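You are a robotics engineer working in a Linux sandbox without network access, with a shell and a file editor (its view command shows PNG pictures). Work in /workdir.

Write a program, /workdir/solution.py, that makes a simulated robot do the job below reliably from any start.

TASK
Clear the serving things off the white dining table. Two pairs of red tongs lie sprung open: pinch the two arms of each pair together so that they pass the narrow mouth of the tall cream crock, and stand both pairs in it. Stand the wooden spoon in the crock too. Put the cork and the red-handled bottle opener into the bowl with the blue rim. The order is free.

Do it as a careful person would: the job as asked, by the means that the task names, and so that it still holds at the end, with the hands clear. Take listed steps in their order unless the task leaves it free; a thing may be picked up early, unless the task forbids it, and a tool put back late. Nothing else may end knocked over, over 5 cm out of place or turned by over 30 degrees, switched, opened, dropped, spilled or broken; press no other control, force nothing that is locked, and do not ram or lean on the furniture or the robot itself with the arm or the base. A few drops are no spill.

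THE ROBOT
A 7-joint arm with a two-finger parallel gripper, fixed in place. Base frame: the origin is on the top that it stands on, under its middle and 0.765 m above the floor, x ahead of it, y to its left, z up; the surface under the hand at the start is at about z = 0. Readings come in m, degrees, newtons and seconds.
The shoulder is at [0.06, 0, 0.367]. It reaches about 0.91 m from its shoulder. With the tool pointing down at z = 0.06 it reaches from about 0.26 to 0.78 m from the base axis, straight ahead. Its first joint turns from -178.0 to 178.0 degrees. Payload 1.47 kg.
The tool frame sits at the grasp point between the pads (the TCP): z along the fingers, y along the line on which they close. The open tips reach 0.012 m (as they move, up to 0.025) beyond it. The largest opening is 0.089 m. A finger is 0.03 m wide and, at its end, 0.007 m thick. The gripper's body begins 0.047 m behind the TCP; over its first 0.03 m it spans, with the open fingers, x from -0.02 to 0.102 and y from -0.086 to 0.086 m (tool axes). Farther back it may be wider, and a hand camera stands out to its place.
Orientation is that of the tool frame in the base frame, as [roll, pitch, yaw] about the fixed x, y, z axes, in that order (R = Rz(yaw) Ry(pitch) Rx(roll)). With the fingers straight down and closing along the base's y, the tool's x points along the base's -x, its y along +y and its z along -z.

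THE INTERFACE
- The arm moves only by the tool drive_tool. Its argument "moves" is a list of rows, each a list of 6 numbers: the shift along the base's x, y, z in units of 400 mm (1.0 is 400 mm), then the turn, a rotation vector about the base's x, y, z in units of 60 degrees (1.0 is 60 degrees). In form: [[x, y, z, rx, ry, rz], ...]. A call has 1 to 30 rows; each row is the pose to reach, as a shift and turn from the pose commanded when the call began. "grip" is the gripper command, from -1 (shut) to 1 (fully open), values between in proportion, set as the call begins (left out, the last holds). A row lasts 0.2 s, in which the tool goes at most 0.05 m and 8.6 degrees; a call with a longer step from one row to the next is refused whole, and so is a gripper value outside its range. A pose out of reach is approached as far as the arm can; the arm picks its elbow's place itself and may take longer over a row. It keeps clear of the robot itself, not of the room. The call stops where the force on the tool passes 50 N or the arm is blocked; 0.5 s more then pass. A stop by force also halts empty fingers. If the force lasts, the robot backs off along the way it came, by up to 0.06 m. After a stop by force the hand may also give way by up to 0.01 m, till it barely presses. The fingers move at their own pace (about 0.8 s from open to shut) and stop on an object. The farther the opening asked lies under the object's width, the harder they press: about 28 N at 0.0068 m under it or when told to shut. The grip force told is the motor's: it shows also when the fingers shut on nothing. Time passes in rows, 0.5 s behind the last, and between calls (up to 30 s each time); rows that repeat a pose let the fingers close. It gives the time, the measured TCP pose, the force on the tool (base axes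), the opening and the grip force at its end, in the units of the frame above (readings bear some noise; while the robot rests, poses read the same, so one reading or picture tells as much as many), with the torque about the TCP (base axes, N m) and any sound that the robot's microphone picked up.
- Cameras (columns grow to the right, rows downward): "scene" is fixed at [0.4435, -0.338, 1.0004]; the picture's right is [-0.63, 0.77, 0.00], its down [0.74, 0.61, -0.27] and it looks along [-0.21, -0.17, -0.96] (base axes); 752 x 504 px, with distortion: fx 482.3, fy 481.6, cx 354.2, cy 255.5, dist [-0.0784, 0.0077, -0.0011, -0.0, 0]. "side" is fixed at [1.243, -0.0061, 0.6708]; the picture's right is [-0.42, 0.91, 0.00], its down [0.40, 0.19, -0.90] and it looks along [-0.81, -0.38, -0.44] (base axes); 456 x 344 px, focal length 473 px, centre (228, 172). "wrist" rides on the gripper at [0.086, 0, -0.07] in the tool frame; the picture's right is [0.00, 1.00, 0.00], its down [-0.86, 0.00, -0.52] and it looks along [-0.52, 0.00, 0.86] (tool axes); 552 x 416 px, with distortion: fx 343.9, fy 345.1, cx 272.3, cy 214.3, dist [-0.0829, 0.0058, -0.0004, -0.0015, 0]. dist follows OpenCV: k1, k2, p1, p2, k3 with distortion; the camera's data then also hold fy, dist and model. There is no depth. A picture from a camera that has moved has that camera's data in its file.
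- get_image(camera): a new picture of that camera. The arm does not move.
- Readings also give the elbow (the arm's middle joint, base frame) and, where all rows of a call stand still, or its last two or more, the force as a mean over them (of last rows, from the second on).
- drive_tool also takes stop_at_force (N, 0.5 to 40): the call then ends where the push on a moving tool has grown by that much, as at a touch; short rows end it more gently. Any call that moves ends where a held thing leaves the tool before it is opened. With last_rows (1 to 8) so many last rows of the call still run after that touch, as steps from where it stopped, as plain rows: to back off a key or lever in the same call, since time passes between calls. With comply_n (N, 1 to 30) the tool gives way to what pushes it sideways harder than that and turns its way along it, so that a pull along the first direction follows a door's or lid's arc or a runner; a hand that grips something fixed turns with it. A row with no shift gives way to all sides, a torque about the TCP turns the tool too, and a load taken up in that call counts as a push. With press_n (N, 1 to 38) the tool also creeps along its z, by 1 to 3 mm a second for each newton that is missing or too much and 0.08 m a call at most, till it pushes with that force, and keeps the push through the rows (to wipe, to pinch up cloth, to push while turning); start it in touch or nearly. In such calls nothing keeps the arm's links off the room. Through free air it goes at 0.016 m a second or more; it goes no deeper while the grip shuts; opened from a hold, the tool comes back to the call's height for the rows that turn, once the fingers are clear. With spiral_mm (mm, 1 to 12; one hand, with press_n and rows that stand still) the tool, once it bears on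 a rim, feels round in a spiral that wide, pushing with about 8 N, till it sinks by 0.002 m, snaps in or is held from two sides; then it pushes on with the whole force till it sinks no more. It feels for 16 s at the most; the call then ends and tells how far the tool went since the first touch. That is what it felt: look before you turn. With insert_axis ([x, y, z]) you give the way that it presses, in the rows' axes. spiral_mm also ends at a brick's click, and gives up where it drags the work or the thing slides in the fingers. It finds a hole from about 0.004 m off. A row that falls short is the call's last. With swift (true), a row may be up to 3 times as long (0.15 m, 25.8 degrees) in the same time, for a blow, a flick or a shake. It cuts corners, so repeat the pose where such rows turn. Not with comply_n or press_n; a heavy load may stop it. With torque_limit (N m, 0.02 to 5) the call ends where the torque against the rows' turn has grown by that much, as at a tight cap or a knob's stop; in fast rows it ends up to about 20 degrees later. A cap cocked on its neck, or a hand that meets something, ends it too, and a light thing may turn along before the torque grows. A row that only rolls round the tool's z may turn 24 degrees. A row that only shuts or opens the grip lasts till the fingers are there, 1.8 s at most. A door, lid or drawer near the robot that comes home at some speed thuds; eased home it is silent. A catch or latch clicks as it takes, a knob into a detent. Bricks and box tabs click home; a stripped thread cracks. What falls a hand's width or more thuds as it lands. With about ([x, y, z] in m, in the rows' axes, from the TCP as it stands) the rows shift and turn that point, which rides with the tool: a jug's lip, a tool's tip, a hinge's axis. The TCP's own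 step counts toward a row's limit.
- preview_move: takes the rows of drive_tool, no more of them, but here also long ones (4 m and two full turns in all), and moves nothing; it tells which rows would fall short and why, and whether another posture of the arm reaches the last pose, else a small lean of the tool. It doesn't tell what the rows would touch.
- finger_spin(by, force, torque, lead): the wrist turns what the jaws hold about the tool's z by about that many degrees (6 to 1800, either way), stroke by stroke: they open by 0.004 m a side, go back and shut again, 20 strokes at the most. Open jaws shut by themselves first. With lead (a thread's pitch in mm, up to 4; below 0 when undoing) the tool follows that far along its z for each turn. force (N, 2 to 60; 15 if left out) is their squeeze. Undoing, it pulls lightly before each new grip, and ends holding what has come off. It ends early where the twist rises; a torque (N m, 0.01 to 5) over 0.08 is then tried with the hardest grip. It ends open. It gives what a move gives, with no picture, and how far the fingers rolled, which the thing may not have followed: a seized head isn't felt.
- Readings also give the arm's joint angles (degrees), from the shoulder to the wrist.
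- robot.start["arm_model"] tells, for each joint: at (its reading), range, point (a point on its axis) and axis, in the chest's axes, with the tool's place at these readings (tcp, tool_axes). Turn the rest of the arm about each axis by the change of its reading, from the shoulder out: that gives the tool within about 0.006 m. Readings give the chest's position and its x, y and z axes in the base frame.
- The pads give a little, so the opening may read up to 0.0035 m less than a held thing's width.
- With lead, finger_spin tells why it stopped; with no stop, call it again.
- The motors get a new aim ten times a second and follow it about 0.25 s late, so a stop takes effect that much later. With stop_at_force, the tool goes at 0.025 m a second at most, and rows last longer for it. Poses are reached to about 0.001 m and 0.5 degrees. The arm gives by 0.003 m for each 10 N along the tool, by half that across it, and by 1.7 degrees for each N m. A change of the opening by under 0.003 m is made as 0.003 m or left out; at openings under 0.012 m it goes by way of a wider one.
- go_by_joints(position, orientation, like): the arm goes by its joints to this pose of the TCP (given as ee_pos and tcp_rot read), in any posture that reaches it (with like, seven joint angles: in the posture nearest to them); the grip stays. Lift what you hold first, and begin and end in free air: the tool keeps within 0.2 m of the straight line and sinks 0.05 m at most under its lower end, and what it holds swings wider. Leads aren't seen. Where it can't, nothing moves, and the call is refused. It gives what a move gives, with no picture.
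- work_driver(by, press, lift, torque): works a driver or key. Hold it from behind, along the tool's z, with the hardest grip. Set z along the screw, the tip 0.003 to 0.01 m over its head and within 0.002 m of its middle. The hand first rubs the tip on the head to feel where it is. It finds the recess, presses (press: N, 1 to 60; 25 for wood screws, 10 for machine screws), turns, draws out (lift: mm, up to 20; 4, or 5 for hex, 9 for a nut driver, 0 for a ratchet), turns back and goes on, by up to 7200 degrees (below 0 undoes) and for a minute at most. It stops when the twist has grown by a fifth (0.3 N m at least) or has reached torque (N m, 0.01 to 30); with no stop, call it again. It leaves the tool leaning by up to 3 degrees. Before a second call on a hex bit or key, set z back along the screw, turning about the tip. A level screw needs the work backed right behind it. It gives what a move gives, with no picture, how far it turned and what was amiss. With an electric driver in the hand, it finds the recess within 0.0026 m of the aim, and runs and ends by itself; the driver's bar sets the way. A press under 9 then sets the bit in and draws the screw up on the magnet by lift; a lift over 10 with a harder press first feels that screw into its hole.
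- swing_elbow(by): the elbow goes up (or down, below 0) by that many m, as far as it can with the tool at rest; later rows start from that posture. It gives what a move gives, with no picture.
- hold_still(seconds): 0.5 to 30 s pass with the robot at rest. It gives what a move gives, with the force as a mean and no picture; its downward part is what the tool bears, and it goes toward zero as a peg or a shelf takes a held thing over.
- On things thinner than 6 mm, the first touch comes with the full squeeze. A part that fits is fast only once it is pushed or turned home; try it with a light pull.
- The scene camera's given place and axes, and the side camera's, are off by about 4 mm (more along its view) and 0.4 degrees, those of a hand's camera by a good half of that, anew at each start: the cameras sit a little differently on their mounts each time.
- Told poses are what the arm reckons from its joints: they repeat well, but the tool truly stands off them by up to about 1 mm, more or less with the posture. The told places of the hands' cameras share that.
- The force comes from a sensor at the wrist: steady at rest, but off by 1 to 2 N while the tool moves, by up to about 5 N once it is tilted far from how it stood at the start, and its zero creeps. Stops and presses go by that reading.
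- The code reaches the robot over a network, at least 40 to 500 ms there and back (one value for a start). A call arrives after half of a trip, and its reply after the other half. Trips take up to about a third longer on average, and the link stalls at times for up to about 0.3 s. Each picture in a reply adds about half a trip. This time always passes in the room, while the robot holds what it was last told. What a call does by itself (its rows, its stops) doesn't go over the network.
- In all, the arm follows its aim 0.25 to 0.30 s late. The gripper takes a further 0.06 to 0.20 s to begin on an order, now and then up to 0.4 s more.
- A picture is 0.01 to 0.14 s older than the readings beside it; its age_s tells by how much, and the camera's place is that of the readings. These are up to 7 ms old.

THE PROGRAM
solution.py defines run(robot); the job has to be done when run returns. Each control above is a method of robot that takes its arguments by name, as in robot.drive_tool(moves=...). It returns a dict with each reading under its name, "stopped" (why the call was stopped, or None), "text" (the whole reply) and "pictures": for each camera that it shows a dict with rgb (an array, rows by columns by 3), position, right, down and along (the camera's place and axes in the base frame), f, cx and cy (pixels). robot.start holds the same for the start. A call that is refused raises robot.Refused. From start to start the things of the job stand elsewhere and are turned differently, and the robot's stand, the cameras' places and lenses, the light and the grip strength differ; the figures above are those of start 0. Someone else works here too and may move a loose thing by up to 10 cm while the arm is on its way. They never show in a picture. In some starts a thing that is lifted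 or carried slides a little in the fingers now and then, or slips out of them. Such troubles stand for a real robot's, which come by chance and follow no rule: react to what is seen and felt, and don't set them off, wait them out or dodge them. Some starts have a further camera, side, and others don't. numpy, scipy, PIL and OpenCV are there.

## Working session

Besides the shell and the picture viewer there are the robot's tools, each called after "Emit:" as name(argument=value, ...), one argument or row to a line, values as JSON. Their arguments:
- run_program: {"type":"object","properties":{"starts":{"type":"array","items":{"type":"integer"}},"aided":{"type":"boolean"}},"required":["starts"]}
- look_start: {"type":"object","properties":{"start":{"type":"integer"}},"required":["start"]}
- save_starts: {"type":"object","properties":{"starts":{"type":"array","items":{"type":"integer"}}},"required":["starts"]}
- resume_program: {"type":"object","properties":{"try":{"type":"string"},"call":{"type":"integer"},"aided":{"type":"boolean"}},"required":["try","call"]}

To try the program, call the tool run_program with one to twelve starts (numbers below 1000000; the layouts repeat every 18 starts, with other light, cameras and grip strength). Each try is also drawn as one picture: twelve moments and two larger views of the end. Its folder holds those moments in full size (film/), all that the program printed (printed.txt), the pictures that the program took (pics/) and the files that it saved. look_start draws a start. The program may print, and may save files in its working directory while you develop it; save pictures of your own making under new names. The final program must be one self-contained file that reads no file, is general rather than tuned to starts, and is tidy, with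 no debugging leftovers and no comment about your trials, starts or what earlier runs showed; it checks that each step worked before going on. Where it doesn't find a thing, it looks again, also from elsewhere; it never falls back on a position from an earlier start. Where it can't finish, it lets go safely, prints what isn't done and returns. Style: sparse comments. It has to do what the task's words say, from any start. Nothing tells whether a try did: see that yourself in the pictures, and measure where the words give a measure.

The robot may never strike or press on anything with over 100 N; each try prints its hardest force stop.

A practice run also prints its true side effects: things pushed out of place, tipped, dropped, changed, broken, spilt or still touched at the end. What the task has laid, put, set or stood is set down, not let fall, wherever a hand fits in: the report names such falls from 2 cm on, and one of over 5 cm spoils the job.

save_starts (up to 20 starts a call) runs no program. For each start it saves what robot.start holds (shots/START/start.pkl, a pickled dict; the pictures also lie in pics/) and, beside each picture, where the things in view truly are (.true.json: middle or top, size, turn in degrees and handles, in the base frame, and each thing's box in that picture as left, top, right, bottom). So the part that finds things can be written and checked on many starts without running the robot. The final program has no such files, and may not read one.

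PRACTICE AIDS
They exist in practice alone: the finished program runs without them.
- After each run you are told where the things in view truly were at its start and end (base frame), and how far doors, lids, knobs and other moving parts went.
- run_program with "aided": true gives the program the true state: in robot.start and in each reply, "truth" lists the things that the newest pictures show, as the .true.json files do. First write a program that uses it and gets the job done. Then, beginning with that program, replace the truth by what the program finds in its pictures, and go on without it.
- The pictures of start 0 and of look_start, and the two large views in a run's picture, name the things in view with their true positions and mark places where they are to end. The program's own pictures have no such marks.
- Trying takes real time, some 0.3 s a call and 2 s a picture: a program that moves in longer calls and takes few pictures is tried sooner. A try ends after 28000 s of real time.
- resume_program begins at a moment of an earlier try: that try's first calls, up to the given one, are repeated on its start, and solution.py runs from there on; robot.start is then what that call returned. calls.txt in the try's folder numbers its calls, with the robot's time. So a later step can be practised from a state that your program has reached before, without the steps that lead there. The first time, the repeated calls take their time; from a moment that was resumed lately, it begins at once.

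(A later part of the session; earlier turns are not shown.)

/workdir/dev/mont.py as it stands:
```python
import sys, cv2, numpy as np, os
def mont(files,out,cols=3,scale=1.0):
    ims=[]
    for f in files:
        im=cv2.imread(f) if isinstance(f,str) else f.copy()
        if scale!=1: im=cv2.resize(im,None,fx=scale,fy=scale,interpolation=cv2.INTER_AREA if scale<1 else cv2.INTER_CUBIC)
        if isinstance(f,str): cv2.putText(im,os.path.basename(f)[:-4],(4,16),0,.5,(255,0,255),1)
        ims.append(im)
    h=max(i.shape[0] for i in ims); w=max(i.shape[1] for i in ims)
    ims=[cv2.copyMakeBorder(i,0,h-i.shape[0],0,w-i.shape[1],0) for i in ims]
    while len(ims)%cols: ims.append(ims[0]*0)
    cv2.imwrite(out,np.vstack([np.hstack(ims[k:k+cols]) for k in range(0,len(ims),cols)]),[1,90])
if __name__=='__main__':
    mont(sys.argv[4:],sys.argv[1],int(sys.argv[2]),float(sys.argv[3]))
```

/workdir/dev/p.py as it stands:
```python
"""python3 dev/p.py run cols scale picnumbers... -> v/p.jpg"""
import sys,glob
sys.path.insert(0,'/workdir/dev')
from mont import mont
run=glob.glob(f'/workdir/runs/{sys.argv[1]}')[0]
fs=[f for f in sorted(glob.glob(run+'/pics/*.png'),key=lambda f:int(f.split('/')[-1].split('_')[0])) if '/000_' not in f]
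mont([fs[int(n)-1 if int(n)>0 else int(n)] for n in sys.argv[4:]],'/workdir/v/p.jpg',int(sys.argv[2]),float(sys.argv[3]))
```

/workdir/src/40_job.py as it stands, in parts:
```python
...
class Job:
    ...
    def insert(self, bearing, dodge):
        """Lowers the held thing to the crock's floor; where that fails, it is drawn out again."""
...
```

Emit:
run_program(
  starts=[128,132,129,131,133,134,136,138,140,143],
  aided=true,
)

```text
start 128: the program ran to its end; ended at 662 s after 285 calls; force stops 0; side effects: none; picture: runs/029_start128/film.png
truly, at the start (base frame, m): wine cork middle [0.462, -0.721, 0.022], turned 51.0 degrees; breakfast bowl middle [0.219, -0.813, 0.033], turned 135.0 degrees; bottle opener middle [0.064, -0.601, 0.012], turned 135.0 degrees; wooden spoon middle [0.219, -0.615, 0.008], turned -135.0 degrees; crock top [0.402, -0.581, 0.005], turned 55.0 degrees; tongs middle [0.446, -0.381, 0.013], turned -135.0 degrees; tongs middle [0.318, -0.339, 0.015], turned -135.0 degrees; tied bouquet middle [0.028, -0.368, 0.214], turned 135.0 degrees; glass vase middle [0.028, -0.368, 0.118], turned 135.0 degrees; utensil crock middle [0.402, -0.581, 0.101], turned 55.0 degrees
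truly, at the end (base frame, m): wine cork middle [0.214, -0.79, 0.032], turned 7.0 degrees; breakfast bowl middle [0.219, -0.813, 0.033], turned 135.0 degrees; bottle opener middle [0.241, -0.803, 0.053], turned -148.0 degrees; wooden spoon middle [0.417, -0.607, 0.153], turned 89.0 degrees; crock top [0.413, -0.582, 0.005], turned 58.0 degrees; tongs middle [0.427, -0.357, 0.013], turned -140.0 degrees; tongs middle [0.358, -0.345, 0.015], turned -152.0 degrees; tied bouquet middle [0.028, -0.368, 0.214], turned 135.0 degrees
truly, parts that move: remote channel button slides from 0 (shut) to 2 (open) mm: -0 at the start, -0 to -0 on the way, -0 at the end; remote power button slides from 0 (shut) to 2 (open) mm: -0 at the start, -0 to -0 on the way, -0 at the end
DROP bottle opener [ 0.16 -0.7   0.14]
bottle opener: it slipped out of the fingers
DROP wooden spoon [ 0.19 -0.63  0.1 ]
wooden spoon: it slipped out of the fingers
DROP tongs [ 0.39 -0.34  0.17]
tongs: it slipped out of the fingers
tongs: the fingers did not close on it
tongs: the fingers did not close on it
tongs: the fingers did not close on it
tongs: the fingers did not close on it
tongs: the fingers did not close on it
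tongs: the fingers did not close on it
tongs: the fingers did not close on it
tongs: the fingers did not close on it
Not done: tongs

start 132: the program ran to its end; ended at 549 s after 259 calls; force stops 0; side effects: cork was dropped, not set down; bottle opener was dropped, not set down; wine cork was let fall 30 cm into its place; bottle opener was let fall 9 cm into its place; picture: runs/029_start132/film.png
truly, at the start (base frame, m): wine cork middle [0.445, -0.711, 0.022], turned 71.0 degrees; breakfast bowl middle [0.184, -0.778, 0.033], turned 135.0 degrees; bottle opener middle [0.028, -0.566, 0.012], turned 135.0 degrees; wooden spoon middle [0.184, -0.58, 0.008], turned -135.0 degrees; crock top [0.354, -0.636, 0.005], turned 135.0 degrees; tongs middle [0.434, -0.514, 0.015], turned 135.0 degrees; tongs middle [0.283, -0.304, 0.015], turned -135.0 degrees; tied bouquet middle [-0.007, -0.332, 0.214], turned 135.0 degrees; glass vase middle [-0.007, -0.332, 0.118], turned 135.0 degrees
truly, at the end (base frame, m): wine cork middle [0.269, -0.816, 0.012], turned 153.0 degrees; breakfast bowl middle [0.184, -0.778, 0.033], turned 135.0 degrees; bottle opener middle [0.16, -0.793, 0.051], turned -172.0 degrees; wooden spoon middle [0.376, -0.658, 0.153], turned 163.0 degrees; crock top [0.36, -0.638, 0.005], turned 134.0 degrees; tongs middle [0.346, -0.623, 0.143], turned -61.0 degrees; tongs middle [0.346, -0.645, 0.14], turned 98.0 degrees; tied bouquet middle [-0.007, -0.332, 0.214], turned 135.0 degrees; glass vase middle [-0.007, -0.332, 0.118], turned 135.0 degrees
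truly, parts that move: remote channel button slides from 0 (shut) to 2 (open) mm: -0 at the start, -0 to -0 on the way, -0 at the end; remote power button slides from 0 (shut) to 2 (open) mm: -0 at the start, -0 to -0 on the way, -0 at the end
DROP bottle opener [ 0.17 -0.74  0.15]
bottle opener: it slipped out of the fingers
DROP cork [ 0.29 -0.77  0.34]
cork: it slipped out of the fingers
cork: the hand cannot get at it
cork: the hand cannot get at it
DROP wooden spoon [ 0.24 -0.53  0.13]
wooden spoon: it slipped out of the fingers
DROP tongs [ 0.35 -0.24  0.12]
tongs: it slipped out of the fingers
cork: the hand cannot get at it
cork: the hand cannot get at it
Not done: cork

start 129: the program ran to its end; ended at 789 s after 335 calls; force stops 0; side effects: none; picture: runs/029_start129/film.png
truly, at the start (base frame, m): wine cork middle [0.64, 0.013, 0.022], turned -147.0 degrees; breakfast bowl middle [0.68, -0.42, 0.033], turned 180.0 degrees; bottle opener middle [0.42, -0.38, 0.012], turned 180.0 degrees; wooden spoon middle [0.54, -0.28, 0.008], turned -90.0 degrees; tongs middle [0.535, 0.045, 0.013], turned -90.0 degrees; tongs middle [0.415, -0.015, 0.015], turned -90.0 degrees; tied bouquet middle [0.23, -0.24, 0.214], turned 180.0 degrees; glass vase middle [0.23, -0.24, 0.118], turned 180.0 degrees
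truly, at the end (base frame, m): wine cork middle [0.661, -0.425, 0.018], turned -168.0 degrees; breakfast bowl middle [0.68, -0.423, 0.033], turned 179.0 degrees; bottle opener middle [0.691, -0.445, 0.05], turned -73.0 degrees; wooden spoon middle [0.728, -0.117, 0.153], turned -166.0 degrees; tongs middle [0.7, -0.12, 0.141], turned 133.0 degrees; tongs middle [0.692, -0.089, 0.142], turned 62.0 degrees; tied bouquet middle [0.23, -0.24, 0.214], turned 180.0 degrees; glass vase middle [0.23, -0.24, 0.118], turned 180.0 degrees
truly, parts that move: remote channel button slides from 0 (shut) to 2 (open) mm: -0 at the start, -0 to -0 on the way, -0 at the end; remote power button slides from 0 (shut) to 2 (open) mm: -0 at the start, -0 to -0 on the way, -0 at the end
DROP bottle opener [ 0.47 -0.41  0.1 ]
bottle opener: it slipped out of the fingers
DROP cork [ 0.68 -0.33  0.26]
cork: it slipped out of the fingers
DROP wooden spoon [ 0.59 -0.14  0.24]
wooden spoon: it slipped out of the fingers
DROP tongs [0.58 0.06 0.25]
tongs: it slipped out of the fingers
tongs: the fingers did not close on it
tongs: it could not be lowered into the crock
All done.

start 131: the program ran to its end; ended at 802 s after 373 calls; force stops 0; side effects: none; picture: runs/029_start131/film.png
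truly, at the start (base frame, m): wine cork middle [0.32, -0.464, 0.022], turned -2.0 degrees; breakfast bowl middle [0.148, -0.742, 0.033], turned 135.0 degrees; bottle opener middle [-0.007, -0.53, 0.012], turned 135.0 degrees; wooden spoon middle [0.148, -0.544, 0.008], turned -135.0 degrees; crock top [0.396, -0.537, 0.005], turned -139.0 degrees; tongs middle [0.375, -0.311, 0.013], turned -135.0 degrees; tongs middle [0.247, -0.268, 0.015], turned -135.0 degrees; tied bouquet middle [-0.042, -0.297, 0.214], turned 135.0 degrees; utensil crock middle [0.396, -0.537, 0.101], turned -139.0 degrees; glass vase middle [-0.042, -0.297, 0.118], turned 135.0 degrees
truly, at the end (base frame, m): wine cork middle [0.137, -0.717, 0.037], turned -97.0 degrees; breakfast bowl middle [0.148, -0.742, 0.033], turned 135.0 degrees; bottle opener middle [0.13, -0.763, 0.046], turned -146.0 degrees; wooden spoon middle [0.415, -0.551, 0.152], turned 155.0 degrees; crock top [0.396, -0.537, 0.005], turned -139.0 degrees; tongs middle [0.547, -0.353, 0.015], turned -139.0 degrees; tongs middle [0.38, -0.549, 0.141], turned 92.0 degrees; tied bouquet middle [-0.042, -0.297, 0.214], turned 135.0 degrees; glass vase middle [-0.042, -0.297, 0.118], turned 135.0 degrees
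truly, parts that move: remote channel button slides from 0 (shut) to 2 (open) mm: -0 at the start, -0 to -0 on the way, -0 at the end; remote power button slides from 0 (shut) to 2 (open) mm: -0 at the start, -0 to -0 on the way, -0 at the end
DROP bottle opener [-0.02 -0.62  0.11]
bottle opener: it slipped out of the fingers
DROP cork [ 0.24 -0.47  0.1 ]
cork: it slipped out of the fingers
DROP wooden spoon [ 0.2  -0.49  0.11]
wooden spoon: it slipped out of the fingers
DROP tongs [ 0.47 -0.28  0.23]
tongs: it slipped out of the fingers
tongs: it is not where it was seen
tongs: it was not found
tongs: it is not where it was seen
tongs: it is not where it was seen
tongs: the fingers did not close on it
tongs: it is not where it was seen
tongs: it was not found
Not done: tongs

start 133: the program ran to its end; ended at 622 s after 281 calls; force stops 0; side effects: none; picture: runs/029_start133/film.png
truly, at the start (base frame, m): wine cork middle [0.434, -0.444, 0.022], turned 14.0 degrees; breakfast bowl middle [0.184, -0.778, 0.033], turned 135.0 degrees; bottle opener middle [0.028, -0.566, 0.012], turned 135.0 degrees; wooden spoon middle [0.184, -0.58, 0.008], turned -135.0 degrees; tongs middle [0.41, -0.346, 0.013], turned -135.0 degrees; tongs middle [0.283, -0.304, 0.015], turned -135.0 degrees; tied bouquet middle [-0.007, -0.332, 0.214], turned 135.0 degrees; glass vase middle [-0.007, -0.332, 0.118], turned 135.0 degrees
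truly, at the end (base frame, m): wine cork middle [0.162, -0.79, 0.021], turned 51.0 degrees; breakfast bowl middle [0.183, -0.778, 0.033], turned 134.0 degrees; bottle opener middle [0.195, -0.756, 0.055], turned -98.0 degrees; wooden spoon middle [0.495, -0.589, 0.153], turned 156.0 degrees; tongs middle [0.463, -0.587, 0.14], turned 116.0 degrees; tongs middle [0.456, -0.566, 0.14], turned 1.0 degrees; tied bouquet middle [-0.007, -0.332, 0.214], turned 135.0 degrees
truly, parts that move: remote channel button slides from 0 (shut) to 2 (open) mm: -0 at the start, -0 to -0 on the way, -0 at the end; remote power button slides from 0 (shut) to 2 (open) mm: -0 at the start, -0 to -0 on the way, -0 at the end
DROP bottle opener [ 0.16 -0.68  0.13]
bottle opener: it slipped out of the fingers
bottle opener: the arm was stopped (stopped in row 9: the force on the tool changed by as much as was asked; the commanded pose now lies on the row's line, as far along as the tool got)
bottle opener: the arm was stopped (stopped in row 8: the force on the tool changed by as much as was asked; the commanded pose now lies on the row's line, as far along as the tool got)
DROP cork [ 0.36 -0.54  0.13]
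cork: it slipped out of the fingers
DROP wooden spoon [ 0.37 -0.53  0.32]
wooden spoon: it slipped out of the fingers
DROP tongs [ 0.32 -0.43  0.37]
tongs: it slipped out of the fingers
All done.

start 134: the program ran to its end; ended at 708 s after 303 calls; force stops 0; side effects: none; picture: runs/029_start134/film.png
truly, at the start (base frame, m): wine cork middle [0.494, -0.482, 0.022], turned 85.0 degrees; breakfast bowl middle [0.219, -0.813, 0.033], turned 135.0 degrees; bottle opener middle [0.064, -0.601, 0.012], turned 135.0 degrees; wooden spoon middle [0.219, -0.615, 0.008], turned -135.0 degrees; tongs middle [0.446, -0.381, 0.013], turned -135.0 degrees; tongs middle [0.285, -0.399, 0.015], turned -153.0 degrees; tied bouquet middle [0.028, -0.368, 0.214], turned 135.0 degrees; utensil crock middle [0.414, -0.59, 0.101], turned -129.0 degrees; glass vase middle [0.028, -0.368, 0.118], turned 135.0 degrees
truly, at the end (base frame, m): wine cork middle [0.214, -0.79, 0.032], turned -50.0 degrees; breakfast bowl middle [0.221, -0.812, 0.033], turned 137.0 degrees; bottle opener middle [0.24, -0.801, 0.053], turned -142.0 degrees; wooden spoon middle [0.409, -0.61, 0.15], turned 123.0 degrees; tongs middle [0.432, -0.596, 0.14], turned 104.0 degrees; tongs middle [0.411, -0.574, 0.142], turned -50.0 degrees; tied bouquet middle [0.028, -0.368, 0.214], turned 135.0 degrees; glass vase middle [0.028, -0.368, 0.118], turned 135.0 degrees
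truly, parts that move: remote channel button slides from 0 (shut) to 2 (open) mm: -0 at the start, -0 to -0 on the way, -0 at the end; remote power button slides from 0 (shut) to 2 (open) mm: -0 at the start, -0 to -0 on the way, -0 at the end
DROP cork [ 0.37 -0.73  0.29]
cork: it slipped out of the fingers
DROP wooden spoon [ 0.25 -0.57  0.14]
wooden spoon: it slipped out of the fingers
DROP tongs [ 0.48 -0.33  0.15]
tongs: it slipped out of the fingers
All done.

start 136: the program ran to its end; ended at 740 s after 335 calls; force stops 0; side effects: none; picture: runs/029_start136/film.png
truly, at the start (base frame, m): wine cork middle [0.421, -0.413, 0.022], turned -102.0 degrees; breakfast bowl middle [0.148, -0.742, 0.033], turned 135.0 degrees; bottle opener middle [-0.007, -0.53, 0.012], turned 135.0 degrees; wooden spoon middle [0.149, -0.544, 0.008], turned -135.0 degrees; crock top [0.404, -0.598, 0.005], turned -46.0 degrees; tongs middle [0.375, -0.311, 0.013], turned -135.0 degrees; tongs middle [0.247, -0.268, 0.015], turned -135.0 degrees; tied bouquet middle [-0.042, -0.297, 0.214], turned 135.0 degrees; glass vase middle [-0.042, -0.297, 0.118], turned 135.0 degrees; utensil crock middle [0.404, -0.598, 0.101], turned -46.0 degrees
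truly, at the end (base frame, m): wine cork middle [0.18, -0.778, 0.046], turned -29.0 degrees; breakfast bowl middle [0.201, -0.805, 0.033], turned 136.0 degrees; bottle opener middle [0.182, -0.82, 0.05], turned -133.0 degrees; wooden spoon middle [0.419, -0.653, 0.151], turned 123.0 degrees; tongs middle [0.347, -0.373, 0.135], turned 29.0 degrees; tongs middle [0.391, -0.64, 0.14], turned -164.0 degrees; tied bouquet middle [-0.042, -0.297, 0.214], turned 135.0 degrees; glass vase middle [-0.042, -0.297, 0.118], turned 135.0 degrees
truly, parts that move: remote power button slides from 0 (shut) to 2 (open) mm: -0 at the start, -0 to -0 on the way, -0 at the end; remote channel button slides from 0 (shut) to 2 (open) mm: -0 at the start, -0 to -0 on the way, -0 at the end
DROP bottle opener [ 0.12 -0.67  0.15]
bottle opener: it slipped out of the fingers
DROP cork [ 0.3  -0.54  0.2 ]
cork: it slipped out of the fingers
DROP wooden spoon [ 0.28 -0.54  0.22]
wooden spoon: it slipped out of the fingers
wooden spoon: it slipped out of the fingers
DROP tongs [ 0.34 -0.42  0.32]
tongs: it slipped out of the fingers
tongs: it is not where it was seen
tongs: it is not where it was seen
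tongs: it is not where it was seen
tongs: it was not found
tongs: it is not where it was seen
tongs: row 1 steps farther than a row can; nothing moved
All done.

start 138: the program ran to its end; ended at 524 s after 234 calls; force stops 0; side effects: bottle opener was dropped, not set down; bottle opener was let fall 9 cm into its place; picture: runs/029_start138/film.png
truly, at the start (base frame, m): wine cork middle [0.409, -0.564, 0.022], turned -79.0 degrees; breakfast bowl middle [0.184, -0.778, 0.033], turned 135.0 degrees; bottle opener middle [0.028, -0.566, 0.012], turned 135.0 degrees; wooden spoon middle [0.184, -0.58, 0.008], turned -135.0 degrees; crock top [0.354, -0.636, 0.005], turned 135.0 degrees; tongs middle [0.41, -0.346, 0.013], turned -135.0 degrees; tongs middle [0.283, -0.304, 0.015], turned -135.0 degrees; tied bouquet middle [-0.007, -0.332, 0.214], turned 135.0 degrees; glass vase middle [-0.007, -0.332, 0.118], turned 135.0 degrees
truly, at the end (base frame, m): wine cork middle [0.177, -0.752, 0.035], turned -112.0 degrees; breakfast bowl middle [0.184, -0.778, 0.033], turned 135.0 degrees; bottle opener middle [0.158, -0.786, 0.051], turned -154.0 degrees; wooden spoon middle [0.371, -0.653, 0.153], turned 157.0 degrees; tongs middle [0.338, -0.619, 0.141], turned -14.0 degrees; tongs middle [0.341, -0.643, 0.14], turned 102.0 degrees; tied bouquet middle [-0.007, -0.332, 0.214], turned 135.0 degrees; glass vase middle [-0.007, -0.332, 0.118], turned 135.0 degrees
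truly, parts that move: remote channel button slides from 0 (shut) to 2 (open) mm: -0 at the start, -0 to -0 on the way, -0 at the end; remote power button slides from 0 (shut) to 2 (open) mm: -0 at the start, -0 to -0 on the way, -0 at the end
DROP bottle opener [ 0.17 -0.74  0.14]
bottle opener: it slipped out of the fingers
DROP cork [ 0.3  -0.73  0.28]
cork: it slipped out of the fingers
DROP wooden spoon [ 0.29 -0.51  0.18]
wooden spoon: it slipped out of the fingers
DROP tongs [ 0.24 -0.5   0.43]
tongs: it slipped out of the fingers
All done.

start 140: the program ran to its end; ended at 1111 s after 479 calls; force stops 0; side effects: none; picture: runs/029_start140/film.png
truly, at the start (base frame, m): wine cork middle [0.31, -0.482, 0.022], turned -130.0 degrees; breakfast bowl middle [0.148, -0.742, 0.033], turned 135.0 degrees; bottle opener middle [-0.007, -0.53, 0.012], turned 135.0 degrees; wooden spoon middle [0.148, -0.544, 0.008], turned -135.0 degrees; crock top [0.435, -0.545, 0.005], turned 10.0 degrees; tongs middle [0.375, -0.311, 0.013], turned -135.0 degrees; tongs middle [0.247, -0.268, 0.015], turned -135.0 degrees; tied bouquet middle [-0.042, -0.297, 0.214], turned 135.0 degrees; utensil crock middle [0.435, -0.545, 0.101], turned 10.0 degrees; glass vase middle [-0.042, -0.297, 0.118], turned 135.0 degrees; television remote middle [0.552, -0.453, 0.009], turned -160.0 degrees; remote channel button middle [0.558, -0.471, 0.022], slid to -0.0 (shut 0.0, open 0.002)
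truly, at the end (base frame, m): wine cork middle [0.146, -0.726, 0.026], turned -137.0 degrees; breakfast bowl middle [0.156, -0.751, 0.033], turned 157.0 degrees; bottle opener middle [0.144, -0.772, 0.05], turned -132.0 degrees; wooden spoon middle [0.458, -0.56, 0.152], turned 77.0 degrees; tongs middle [0.427, -0.551, 0.14], turned 106.0 degrees; tongs middle [0.426, -0.528, 0.142], turned -72.0 degrees; tied bouquet middle [-0.042, -0.297, 0.214], turned 135.0 degrees
truly, parts that move: remote channel button slides from 0 (shut) to 2 (open) mm: -0 at the start, -0 to -0 on the way, -0 at the end; remote power button slides from 0 (shut) to 2 (open) mm: -0 at the start, -0 to -0 on the way, -0 at the end
DROP bottle opener [ 0.09 -0.71  0.14]
bottle opener: it slipped out of the fingers
cork: it slipped out of the fingers
cork: it is not where it was seen
DROP cork [ 0.13 -0.64  0.11]
cork: it slipped out of the fingers
cork: the arm was stopped (stopped in row 3: the force on the tool changed by as much as was asked; the commanded pose now lies on the row's line, as far along as the tool got)
wooden spoon: it slipped out of the fingers
DROP wooden spoon [ 0.27 -0.65  0.16]
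wooden spoon: it slipped out of the fingers
DROP tongs [ 0.33 -0.19  0.11]
tongs: it slipped out of the fingers
tongs: it could not be lowered into the crock
cork: the arm was stopped (stopped in row 3: the force on the tool changed by as much as was asked; the commanded pose now lies on the row's line, as far along as the tool got)
All done.

start 143: the program ran to its end; ended at 1210 s after 554 calls; force stops 0; side effects: cork on the floor; bowl was pushed out of place; bowl was dropped, not set down; picture: runs/029_start143/film.png
truly, at the start (base frame, m): wine cork middle [0.405, -0.538, 0.022], turned 145.0 degrees; breakfast bowl middle [0.184, -0.778, 0.033], turned 135.0 degrees; bottle opener middle [0.028, -0.566, 0.012], turned 135.0 degrees; wooden spoon middle [0.184, -0.58, 0.008], turned -135.0 degrees; crock top [0.515, -0.655, 0.005], turned -87.0 degrees; tongs middle [0.41, -0.346, 0.013], turned -135.0 degrees; tongs middle [0.283, -0.304, 0.015], turned -135.0 degrees; tied bouquet middle [-0.007, -0.332, 0.214], turned 135.0 degrees; glass vase middle [-0.007, -0.332, 0.118], turned 135.0 degrees
truly, at the end (base frame, m): wine cork middle [0.484, -0.583, -0.737], turned -10.0 degrees; breakfast bowl middle [0.062, -0.69, 0.033], turned -45.0 degrees; bottle opener middle [0.032, -0.709, 0.049], turned -149.0 degrees; wooden spoon middle [0.529, -0.675, 0.154], turned 133.0 degrees; tongs middle [0.504, -0.662, 0.14], turned 104.0 degrees; tongs middle [0.5, -0.639, 0.141], turned -9.0 degrees; tied bouquet middle [-0.007, -0.332, 0.214], turned 135.0 degrees
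truly, parts that move: remote power button slides from 0 (shut) to 2 (open) mm: -0 at the start, -0 to -0 on the way, -0 at the end; remote channel button slides from 0 (shut) to 2 (open) mm: -0 at the start, -0 to -0 on the way, -0 at the end
DROP bottle opener [ 0.16 -0.71  0.14]
bottle opener: it slipped out of the fingers
bottle opener: the fingers did not close on it
bottle opener: the fingers did not close on it
bottle opener: the fingers did not close on it
DROP cork [ 0.25 -0.66  0.1 ]
cork: it slipped out of the fingers
DROP wooden spoon [ 0.32 -0.58  0.27]
wooden spoon: it slipped out of the fingers
wooden spoon: it slipped out of the fingers
DROP tongs [ 0.35 -0.3   0.18]
tongs: it slipped out of the fingers
bottle opener: the arm was stopped (stopped in row 9: the force on the tool changed by as much as was asked; the commanded pose now lies on the row's line, as far along as the tool got)
bottle opener: the fingers did not close on it
bottle opener: it slipped out of the fingers
All done.
```

```bash
cd /workdir; sed 's/  */ /g' runs/029_start136/log.txt | grep -v -E 'spot_in_bowl|spot_vessel bowl|-> go ' | awk '$1>470' | cut -c1-150 | grep -v -E 'peer_at|grip p.* w 0.08' | head -120
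```

```text
Timeout (0:01:00)!
Thread 0x00007f26748e0780 (most recent call first):
 File "solution.py", line 238 in gap
 File "solution.py", line 243 in hand_gap
 File "solution.py", line 281 in shortlist
 File "solution.py", line 288 in postures
 File "solution.py", line 1296 in choose
 File "solution.py", line 1543 in plan_bowl
 File "solution.py", line 1246 in possible
 File "solution.py", line 1472 in accept
 File "solution.py", line 1300 in choose
 File "solution.py", line 1474 in plan_grip
 File "solution.py", line 1246 in possible
 File "solution.py", line 1789 in plan_any
 File "solution.py", line 1801 in clear_away
 File "solution.py", line 1930 in new
 File "solution.py", line 1856 in run
 File "solution.py", line 1867 in run
 File "solution.py", line 1976 in run
 File "<frozen runpy>", line 88 in _run_code
 File "<frozen runpy>", line 203 in _run_module_as_main
 470.9 c212 pic 50 wrist
 470.9 c212 in_hand q0.88
 470.9 c212 -> find_grip st[ 0.0233 -0.005 0.0171] ax[-0.893 -0.014 0.45 ] cpu2
 470.9 c212 -> spot_vessel crock True e[-2. -5.] 
 470.9 c212 insert -1.3161 .
 479.5 c215 pic 51 wrist
 479.5 c215 in_hand q0.89
 479.5 c215 -> find_grip st[ 0.02 -0.0046 0.017 ] ax[-0.869 -0.01 0.495] 
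 493.4 c219 drive_tool stopped in row 15: the force on the tool p [ 0.4102 -0.617 0.2499] w 0.0151 F [-0.3, -0.2, 0.7]
 497.1 c220 pic 52 wrist
 497.1 c220 find_rim crock [0.0031 0.0043] 0.22 vis0.24
 497.1 c220 inside_crock True
 497.1 c220 -> insert True clr 0.0051 
 497.1 c221 drive_tool grip p [ 0.4102 -0.6168 0.2498] w 0.0332 F [-0.5, 0.2, 0.4]
 505.9 c224 pic 53 scene
 505.9 c224 -> spot_vessel crock True [ 0.4102 -0.6077] 
 505.9 c224 -> survey lost [] stood ['wooden spoon', 'tongs'] laid ['bottle opener', 'cork'] clutter 204 | ton e(-23,24,-0d) cpu4
 505.9 c224 clear_away tongs 1
 505.9 c224 take tongs@[ 0.3555 -0.4711 0.021 ] yaw-66.2 el6.1 False . .
 514.1 c226 drive_tool grip p [ 0.3327 -0.4214 0.105 ] w 0.0383 F [-0.4, 0.3, 1.9]
 515.6 c227 pic 54 wrist
 515.6 c227 !! refind Trouble it is not where it was seen
 515.6 c227 !! take Trouble it is not where it was seen
 515.6 c227 !! clear_away Trouble it is not where it was seen
 515.6 c227 recover
 515.6 c227 withdraw
 521.4 c229 pic 55 scene
 521.4 c229 -> spot_vessel crock True [ 0.4099 -0.6073] 
 521.4 c229 -> survey lost [] stood ['wooden spoon', 'tongs'] laid ['bottle opener', 'cork'] clutter 205 | ton e(-10,-6,-0d) cpu4
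 521.4 c229 clear_away tongs 2
 521.4 c229 take tongs@[ 0.371 -0.4989 0.021 ] yaw-64.4 el6.1 False . .
 531.7 c234 drive_tool grip p [ 0.3681 -0.4943 0.112 ] w 0.0405 F [-0.9, 1.8, 5.8]
 533.0 c235 pic 56 wrist
 533.0 c235 !! refind Trouble it is not where it was seen
 533.0 c235 !! take Trouble it is not where it was seen
 533.0 c235 !! clear_away Trouble it is not where it was seen
 533.0 c235 recover
 533.0 c235 withdraw
 539.9 c239 pic 57 scene
 539.9 c239 -> spot_vessel crock True [ 0.4071 -0.6387] 
 539.9 c239 -> survey lost [] stood ['wooden spoon', 'tongs'] laid ['bottle opener', 'cork'] clutter 227 | ton e(-15,-28,1d) cpu4
 539.9 c239 clear_away tongs 3
 539.9 c239 take tongs@[ 0.3529 -0.5335 0.021 ] yaw-75.6 el6.1 False . .
 548.2 c241 drive_tool grip p [ 0.3385 -0.4773 0.1075] w 0.0383 F [0.0, -0.1, 0.2]
 549.5 c242 pic 58 wrist
 549.5 c242 !! refind Trouble it is not where it was seen
 549.5 c242 !! take Trouble it is not where it was seen
 549.5 c242 !! clear_away Trouble it is not where it was seen
 549.5 c242 recover
 549.5 c242 withdraw
 555.2 c244 pic 59 scene
 555.2 c244 -> spot_vessel crock True [ 0.4068 -0.6385] 
 555.2 c244 -> survey lost [] stood ['wooden spoon', 'tongs'] laid ['bottle opener', 'cork'] clutter 315 cpu3
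 555.2 c244 clear_away tongs 4
 555.2 c244 look_for tongs
 555.2 c244 sweep .
 564.3 c248 pic 60 wrist
 574.5 c253 pic 61 wrist
 581.5 c256 pic 62 wrist
 589.7 c261 pic 63 wrist
 596.0 c264 pic 64 wrist
 603.5 c269 pic 65 wrist
 611.0 c272 pic 66 wrist
 611.0 c272 !! look_for NoWay it was not found
 611.0 c272 !! clear_away NoWay it was not found
 611.0 c272 recover
 611.0 c272 withdraw
 617.7 c276 pic 67 scene
 617.7 c276 -> spot_vessel crock True [ 0.4072 -0.6386] 
 617.7 c276 -> survey lost [] stood ['wooden spoon', 'tongs'] laid ['bottle opener', 'cork'] clutter 204 | ton e(-16,-25,1d) cpu4
 617.7 c276 clear_away tongs 6
 617.7 c276 take tongs@[ 0.3527 -0.5301 0.021 ] yaw-75.6 el6.1 False . .
 628.0 c280 drive_tool grip p [ 0.3455 -0.5035 0.1085] w 0.0381 F [-0.1, 0.0, 0.6]
 629.9 c281 pic 68 wrist
 629.9 c281 !! refind Trouble it is not where it was seen
 629.9 c281 !! take Trouble it is not where it was seen
 629.9 c281 !! clear_away Trouble it is not where it was seen
 629.9 c281 recover
 629.9 c281 withdraw
 635.2 c285 pic 69 scene
 635.2 c285 -> spot_vessel crock True [ 0.4069 -0.6382] 
 635.2 c285 -> survey lost [] stood ['wooden spoon', 'tongs'] laid ['bottle opener', 'cork'] clutter 207 | ton e(-33,-28,-0d) cpu4
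 635.2 c285 clear_away tongs 7
 635.2 c285 take tongs@[ 0.2588 -0.5566 0.015 ] yaw88.2 el0.0 False . .
 645.8 c287 drive_tool grip p [ 0.2582 -0.5567 0.0954] w 0.0699 F [0.0, -0.2, 0.6]
 647.7 c288 pic 70 wrist
 647.7 c288 -> refind tongs@[ 0.2577 -0.5562 0.015 ] yaw88.1 el0.0 e(-35,-27,-0d) 
 652.5 c291 pic 71 wrist
 652.5 c291 between_pads True e(-35,-27,-0d)
 652.5 c291 lift tongs@[ 0.2577 -0.5562 0.015 ] yaw88.1 el0.0 .
 652.5 c292 drive_tool grip p [ 0.2577 -0.5562 0.0254] w 0.0124 F [-0.1, 0.1, 0.0]
 658.0 c293 lay_on_table
 665.7 c296 drive_tool stopped in row 12: the force on the tool p [ 0.2859 -0.4353 0.0255] w 0.0124 F [0.1, -0.5, 0.1]
 668.7 c296 -> set_down -0.0019 F[ 0.1 -0.5 0.1] 
 668.7 c297 drive_tool grip p [ 0.2857 -0.4345 0.0248] w 0.0699 F [-0.1, -0.2, 0.4]
 676.9 c300 pic 72 scene
 676.9 c300 -> spot_vessel crock True [ 0.4068 -0.6383] 
 676.9 c300 -> survey lost [] stood ['wooden spoon', 'tongs'] laid ['bottle opener', 'cork'] clutter 202 | ton e(-41,11,0d) cpu4
```

```bash
cd /workdir; sed 's/  */ /g' runs/029_start136/log.txt | grep -v -E 'spot_in_bowl|spot_vessel bowl|File' | awk '$1>676' | cut -c1-170 | head -50; python3 dev/p.py 029_start136 3 0.8 53 54 56 58 68 70
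```

```text
Timeout (0:01:00)!
Thread 0x00007f26748e0780 (most recent call first):
 676.9 c299 -> go [-60. -35. 0. 125. 0. 90. 87.] off[ 3. -0. -2. 0. -1. 0. 2.] 
 676.9 c300 pic 72 scene
 676.9 c300 -> spot_vessel crock True [ 0.4068 -0.6383] 
 676.9 c300 -> survey lost [] stood ['wooden spoon', 'tongs'] laid ['bottle opener', 'cork'] clutter 202 | ton e(-41,11,0d) cpu4
 676.9 c300 clear_away tongs 7
 676.9 c300 take tongs@[ 0.2833 -0.4362 0.015 ] yaw27.5 el0.0 True . .
 689.8 c306 -> go [-27. 69. -73. 107. 84. 92. 23.] off[-1. -4. 3. 0. -3. -3. 0.] 
 689.8 c307 drive_tool grip p [ 0.2012 -0.479 0.1006] w 0.0521 F [0.1, -0.2, 0.4]
 692.2 c308 pic 73 wrist
 692.2 c308 -> refind tongs@[ 0.283 -0.4312 0.015 ] yaw27.5 el0.0 e(-42,16,1d) 
 696.9 c311 pic 74 wrist
 696.9 c311 between_pads True e(-42,16,1d)
 696.9 c311 lift tongs@[ 0.283 -0.4312 0.015 ] yaw27.5 el0.0 .
 696.9 c312 drive_tool grip p [ 0.2017 -0.4736 0.0302] w 0.0151 F [0.8, 0.6, 1.7]
 701.3 c313 stand_in_crock
 701.3 c314 pic 75 wrist
 701.3 c314 in_hand q0.93
 701.3 c314 -> find_grip st[ 0.0171 -0.0042 0.0102] ax[-0.732 0.013 0.682] cpu2
 710.0 c318 -> go [-67. -7. -3. 119. -8. 24. 11.] off[ 1. -0. -1. 0. -1. -0. 1.] 
 710.0 c319 pic 76 wrist
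 710.0 c319 in_hand q0.63
 710.0 c319 -> find_grip st[ 0.0001 -0.0056 -0.0061] ax[-0.461 0.005 0.887] cpu2
 710.0 c319 -> spot_vessel crock True e[-3. -4.] 
 710.0 c319 insert -1.3161 .
 718.4 c322 pic 77 wrist
 718.4 c322 in_hand q0.65
 718.4 c322 -> find_grip st[-0.0118 -0.0051 -0.0108] ax[-0.45 0.01 0.893] 
 720.0 c324 REFUSED drive_tool row 1 steps farther than a row can; nothing moved
 720.0 c324 recover
 720.0 c324 withdraw
 721.3 c325 lay_on_table
 732.6 c330 -> go [-69. 18. -1. 109. 18. 74. 35.] off[ 2. -0. -2. -1. 1. 1. -1.] 
 732.6 c331 drive_tool stopped in row 2: the force on the tool p [ 0.2814 -0.4026 0.2462] w 0.0151 F [0.1, -0.1, -1.1]
 733.7 c331 -> set_down 0.2140 F[ 0.1 -0.1 -1.1] 
 733.7 c332 drive_tool grip p [ 0.2803 -0.4039 0.2467] w 0.0521 F [0.1, -0.2, 0.4]
 737.2 c333 withdraw
 740.1 c334 -> go [-70. -35. 0. 125. 0. 90. 34.] off[ 3. 0. -2. 0. -1. 0. 1.] 
 740.1 c335 pic 78 scene
 740.1 c335 -> spot_vessel crock True [ 0.4071 -0.638 ] 
 740.1 c335 -> survey lost [] stood ['wooden spoon', 'tongs', 'tongs'] laid ['bottle opener', 'cork'] clutter 234 cpu3
 740.1 c335 END cpu 176.133321014 rssMB 447
```

View /workdir/v/p.jpg

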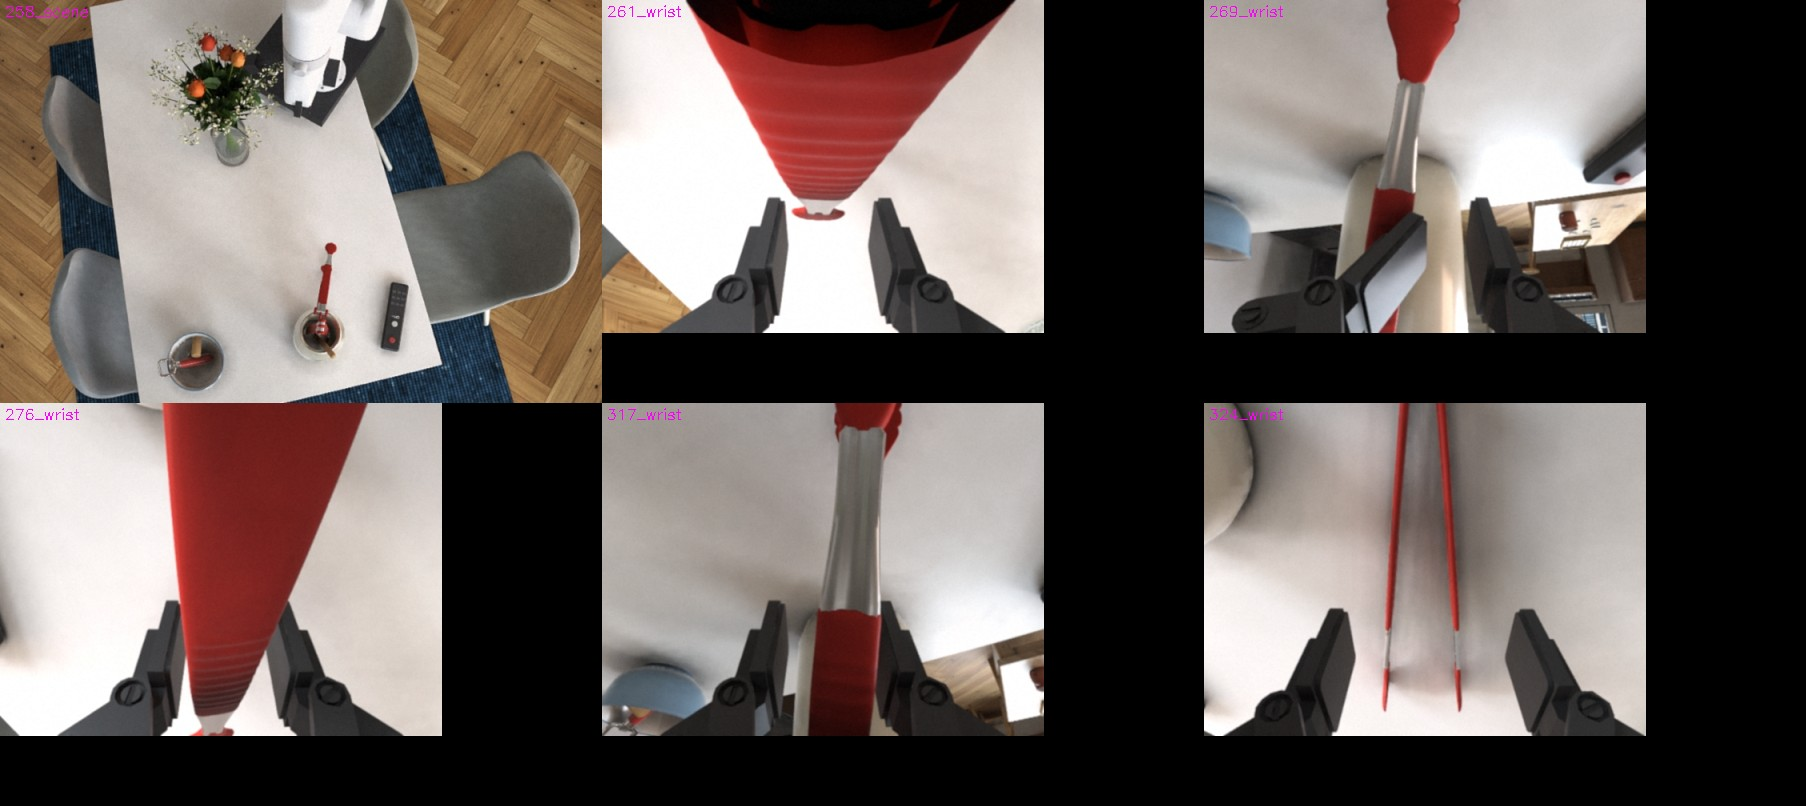

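```bash
cd /workdir; f(){ sed 's/  */ /g' runs/029_start$1/log.txt | grep -E 'pic [0-9]|refind|take |!! (lift|refind|go)|between|grip p|stopped|survey|look_for' | grep -v File | awk -v a=$2 -v b=$3 '$1>a && $1<b' | cut -c1-140; }; echo 128; grep -m1 'did not close' runs/029_start128/log.txt; f 128 405 450; echo 143; f 143 85 135;  grep -E 'take (bottl|cork)|lift |lay_|spot_in_bowl cork' runs/029_start143/log.txt | sed 's/  */ /g' | cut -c1-100 | awk '!/spot_in_bowl/ || $NF!=p {print} /spot_in_bowl/{p=$NF}'
```

```text
128
 425.8 c201    !! lift Trouble the fingers did not close on it
 410.7 c195 drive_tool grip p [ 0.4577 -0.2986 0.1005] w 0.0515 F [-0.2, 0.0, -0.6]
 412.6 c196 pic 40 wrist
 412.6 c196 -> refind tongs@[ 0.3809 -0.3424 0.015 ] yaw-151.0 el0.0 e(-1,0,0d) 
 417.3 c199 pic 41 wrist
 417.3 c199 between_pads True e(-1,0,0d)
 417.3 c200 drive_tool grip p [ 0.4619 -0.2971 0.0309] w 0.0207 F [-0.6, 0.0, 2.2]
 424.0 c201 drive_tool grip p [ 0.4618 -0.2973 0.0297] w 0.0515 F [-1.0, 0.3, -0.4]
 425.8 c201 !! lift Trouble the fingers did not close on it
 425.8 c201 !! take Trouble the fingers did not close on it
 434.0 c204 pic 42 scene
 434.0 c204 -> survey lost [] stood ['wooden spoon'] laid ['bottle opener', 'cork'] clutter 210 | ton e(-4,-1,0d) | ton e(-4,-3,0d) cpu4
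 434.0 c204 take tongs@[ 0.376 -0.3414 0.015 ] yaw-150.6 el0.0 True . .
 442.8 c206 drive_tool grip p [ 0.4563 -0.2959 0.0988] w 0.052 F [-0.5, -0.3, -0.8]
 444.2 c207 pic 43 wrist
 444.2 c207 -> refind tongs@[ 0.3787 -0.3402 0.015 ] yaw-151.3 el0.0 e(-2,0,-0d) 
 449.0 c210 pic 44 wrist
 449.0 c210 between_pads True e(-2,0,-0d)
 449.0 c211 drive_tool grip p [ 0.4597 -0.2952 0.0304] w 0.0205 F [-1.7, 0.4, 3.2]
143
 87.3 c39 pic 8 scene
 87.3 c39 -> survey lost [] stood [] laid [] clutter 201 | ton e(-0,-3,-1d) | ton e(-1,-5,-1d) | woo e(0,3,-0d) | bot e(-1,4,1d) | cor e(1,0
 87.3 c39 take bottl@[ 0.1084 -0.722 0.011 ] yaw-155.4 el0.0 False . .
 102.2 c45 drive_tool grip p [ 0.1111 -0.6791 0.1003] w 0.0477 F [-0.1, 0.0, -0.2]
 104.2 c46 pic 9 wrist
 104.2 c46 -> refind bottl@[ 0.1049 -0.7272 0.011 ] yaw-156.7 el0.0 e(-5,-1,-1d) 
 110.0 c49 pic 10 wrist
 110.0 c49 between_pads True e(-5,-1,-1d)
 110.0 c50 drive_tool grip p [ 0.0917 -0.7159 0.0405] w 0.0 F [-0.3, 0.4, 1.5]
 112.5 c51 drive_tool grip p [ 0.092 -0.7167 0.0408] w 0.0477 F [-0.1, 0.1, -0.1]
 114.5 c51 !! lift Trouble the fingers did not close on it
 114.5 c51 !! take Trouble the fingers did not close on it
 127.9 c58 pic 11 scene
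 127.9 c58 -> survey lost [] stood [] laid [] clutter 205 | ton e(-0,-3,-1d) | ton e(-1,-5,-1d) | woo e(0,3,-0d) | cor e(1,0,0d) cpu4
 127.9 c58 look_for bottle opener
 6.7 c4 -> spot_in_bowl cork False 
 30.1 c17 take bottl@[ 0.0325 -0.5646 0.011 ] yaw133.9 el0.0 True . .
 63.2 c27 lift bottl@[ 0.0314 -0.5691 0.011 ] yaw134.8 el0.0 .
 67.9 c29 lay_in_bowl
 78.9 c33 !! lay_in_bowl Trouble it slipped out of the fingers
 87.3 c39 take bottl@[ 0.1084 -0.722 0.011 ] yaw-155.4 el0.0 False . .
 110.0 c49 lift bottl@[ 0.1049 -0.7272 0.011 ] yaw-156.7 el0.0 .
 114.5 c51 !! lift Trouble the fingers did not close on it
 146.2 c66 take bottl@[ 0.1109 -0.7271 0.011 ] yaw-154.1 el0.0 False . .
 160.3 c74 lift bottl@[ 0.1096 -0.7287 0.011 ] yaw-155.1 el0.0 .
 164.9 c76 !! lift Trouble the fingers did not close on it
 194.5 c89 take bottl@[ 0.1122 -0.7298 0.011 ] yaw-152.8 el0.0 False . .
 208.6 c97 lift bottl@[ 0.1112 -0.7318 0.011 ] yaw-154.1 el0.0 .
 213.6 c99 !! lift Trouble the fingers did not close on it
 227.5 c106 take cork@[ 0.4057 -0.5378 0.022 ] yaw0.0 el90.0 True . .
 248.6 c112 lift cork@[ 0.4044 -0.538 0.022 ] yaw0.0 el90.0 .
 253.3 c114 lay_in_bowl
 263.7 c119 !! lay_in_bowl Trouble it slipped out of the fingers
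 270.5 c124 take cork@[ 0.2388 -0.6295 0.0115] yaw110.6 el0.0 True . .
 306.5 c141 lift cork@[ 0.2719 -0.7067 0.0115] yaw111.1 el0.0 .
 312.0 c143 lay_in_bowl
 329.9 c152 -> spot_in_bowl cork True 
 353.8 c164 lift woode@[ 0.1712 -0.5774 0.006 ] yaw-142.4 el0.0 .
 393.6 c186 lift woode@[ 0.3668 -0.5877 0.006 ] yaw-163.8 el0.0 .
 399.2 c188 lay_on_table
 449.1 c212 lift woode@[ 0.2691 -0.625 0.006 ] yaw-43.6 el0.0 .
 453.8 c214 lay_on_table
 495.1 c235 lift woode@[ 0.2783 -0.6323 0.006 ] yaw-43.1 el0.0 .
 499.6 c237 lay_on_table
 541.6 c257 lift woode@[ 0.2768 -0.6319 0.006 ] yaw-43.1 el0.0 .
 546.4 c259 lay_on_table
 587.5 c278 lift woode@[ 0.2787 -0.6023 0.006 ] yaw-42.9 el0.0 .
 592.2 c280 !! lift Trouble it slipped out of the fingers
 620.1 c296 lift woode@[ 0.2713 -0.5995 0.006 ] yaw-41.5 el0.0 .
 685.6 c326 lift tongs@[ 0.2784 -0.2868 0.015 ] yaw-134.8 el0.0 .
 721.4 c342 lift tongs@[ 0.4095 -0.3254 0.015 ] yaw-134.8 el0.0 .
 790.0 c369 lift tongs@[ 0.3345 -0.3051 0.015 ] yaw-144.3 el0.0 .
 887.4 c411 take bottl@[ 0.1125 -0.7312 0.011 ] yaw-153.9 el0.0 True . .
 940.5 c436 take bottl@[ 0.1609 -0.7088 0.011 ] yaw27.3 el0.0 True . .
 967.5 c450 lift bottl@[ 0.1094 -0.7363 0.011 ] yaw-152.3 el0.0 .
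 976.6 c452 !! lift Trouble the fingers did not close on it
1033.0 c483 take bottl@[ 0.1147 -0.7335 0.011 ] yaw-150.8 el0.0 True . .
1049.7 c491 lift bottl@[ 0.1148 -0.7355 0.011 ] yaw-150.2 el0.0 .
1058.6 c493 !! lift Trouble it slipped out of the fingers
1084.2 c505 take bottl@[ 0.1068 -0.7138 0.011 ] yaw-156.8 el0.0 False . .
1104.6 c517 lift bottl@[ 0.155 -0.6408 0.011 ] yaw70.3 el0.0 .
1109.5 c519 lay_on_table
1145.2 c529 -> spot_in_bowl cork False 
1145.2 c529 take bottl@[ 0.2754 -0.4853 0.011 ] yaw47.6 el0.0 True . .
1176.0 c535 lift bottl@[ 0.2714 -0.4879 0.011 ] yaw49.4 el0.0 .
1180.4 c537 lay_in_bowl
```

```bash
cd /workdir; grep -E 'pic [0-9]' runs/029_start143/log.txt | awk '$1>1030 && $1<1125 {printf "%s:%s ",$1,$4}'; echo; sed 's/  */ /g' runs/029_start131/log.txt | grep -E 'pic [0-9]|refind|take |!! (lift|refind|go)|between|stopped|survey|look_for' | grep -v File | awk '$1>400 && $1<560' | cut -c1-150 | head -40; cat > /tmp/pp.py <<'E'
import sys,glob
sys.path.insert(0,'/workdir/dev')
from mont import mont
def P(run,n):
    fs=[f for f in sorted(glob.glob(f'/workdir/runs/{run}/pics/*.png'),key=lambda f:int(f.split('/')[-1].split('_')[0])) if '/000_' not in f]
    return fs[n-1]
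if __name__=='__main__':
    import cv2,numpy as np
    ims=[cv2.resize(cv2.imread(P(a.split(':')[0],int(a.split(':')[1]))),(440,330),interpolation=cv2.INTER_AREA) for a in sys.argv[1:]]
    ims+=[ims[0]*0]*(-len(ims)%3)
    cv2.imwrite('/workdir/v/p.jpg',np.vstack([np.hstack(ims[i:i+3]) for i in range(0,len(ims),3)]))
E
```

```text
1033.0:95 1044.7:96 1049.7:97 1071.2:98 1084.2:99 1092.9:100 1099.5:101 1104.6:102 
 402.0 c181 pic 43 scene
 402.0 c181 -> survey lost [] stood ['wooden spoon'] laid ['bottle opener', 'cork'] clutter 129 | ton e(-1,-4,0d) cpu5
 402.0 c181 take tongs@[ 0.2464 -0.2504 0.015 ] yaw-134.8 el0.0 True . .
 411.9 c184 pic 44 wrist
 411.9 c184 -> refind tongs@[ 0.2474 -0.2486 0.015 ] yaw-134.9 el0.0 e(-0,-2,0d) 
 416.7 c187 pic 45 wrist
 416.7 c187 between_pads True e(-0,-2,0d)
 421.5 c190 pic 46 wrist
 433.1 c196 pic 47 wrist
 442.9 c199 pic 48 wrist
 456.6 c203 drive_tool stopped in row 13: the force on the tool p [ 0.3943 -0.5506 0.2527] w 0.0156 F [0.0, -0.4, 0.8]
 459.8 c204 pic 49 wrist
 471.3 c211 pic 50 scene
 471.3 c211 -> survey lost [] stood ['wooden spoon', 'tongs'] laid ['bottle opener', 'cork'] clutter 132 cpu3
 471.3 c211 look_for tongs
 484.2 c217 pic 51 wrist
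 497.6 c225 pic 52 wrist
 506.1 c230 pic 53 wrist
 514.7 c235 pic 54 wrist
 522.1 c238 pic 55 wrist
 528.6 c241 pic 56 wrist
 540.8 c247 pic 57 wrist
 540.8 c247 !! look_for NoWay it was not found
 547.1 c251 pic 58 scene
 547.1 c251 -> survey lost [] stood ['wooden spoon', 'tongs'] laid ['bottle opener', 'cork'] clutter 50 | ton e(42,-4,-0d) cpu4
 547.1 c251 take tongs@[ 0.5687 -0.3556 0.015 ] yaw-138.6 el0.0 True . .
```

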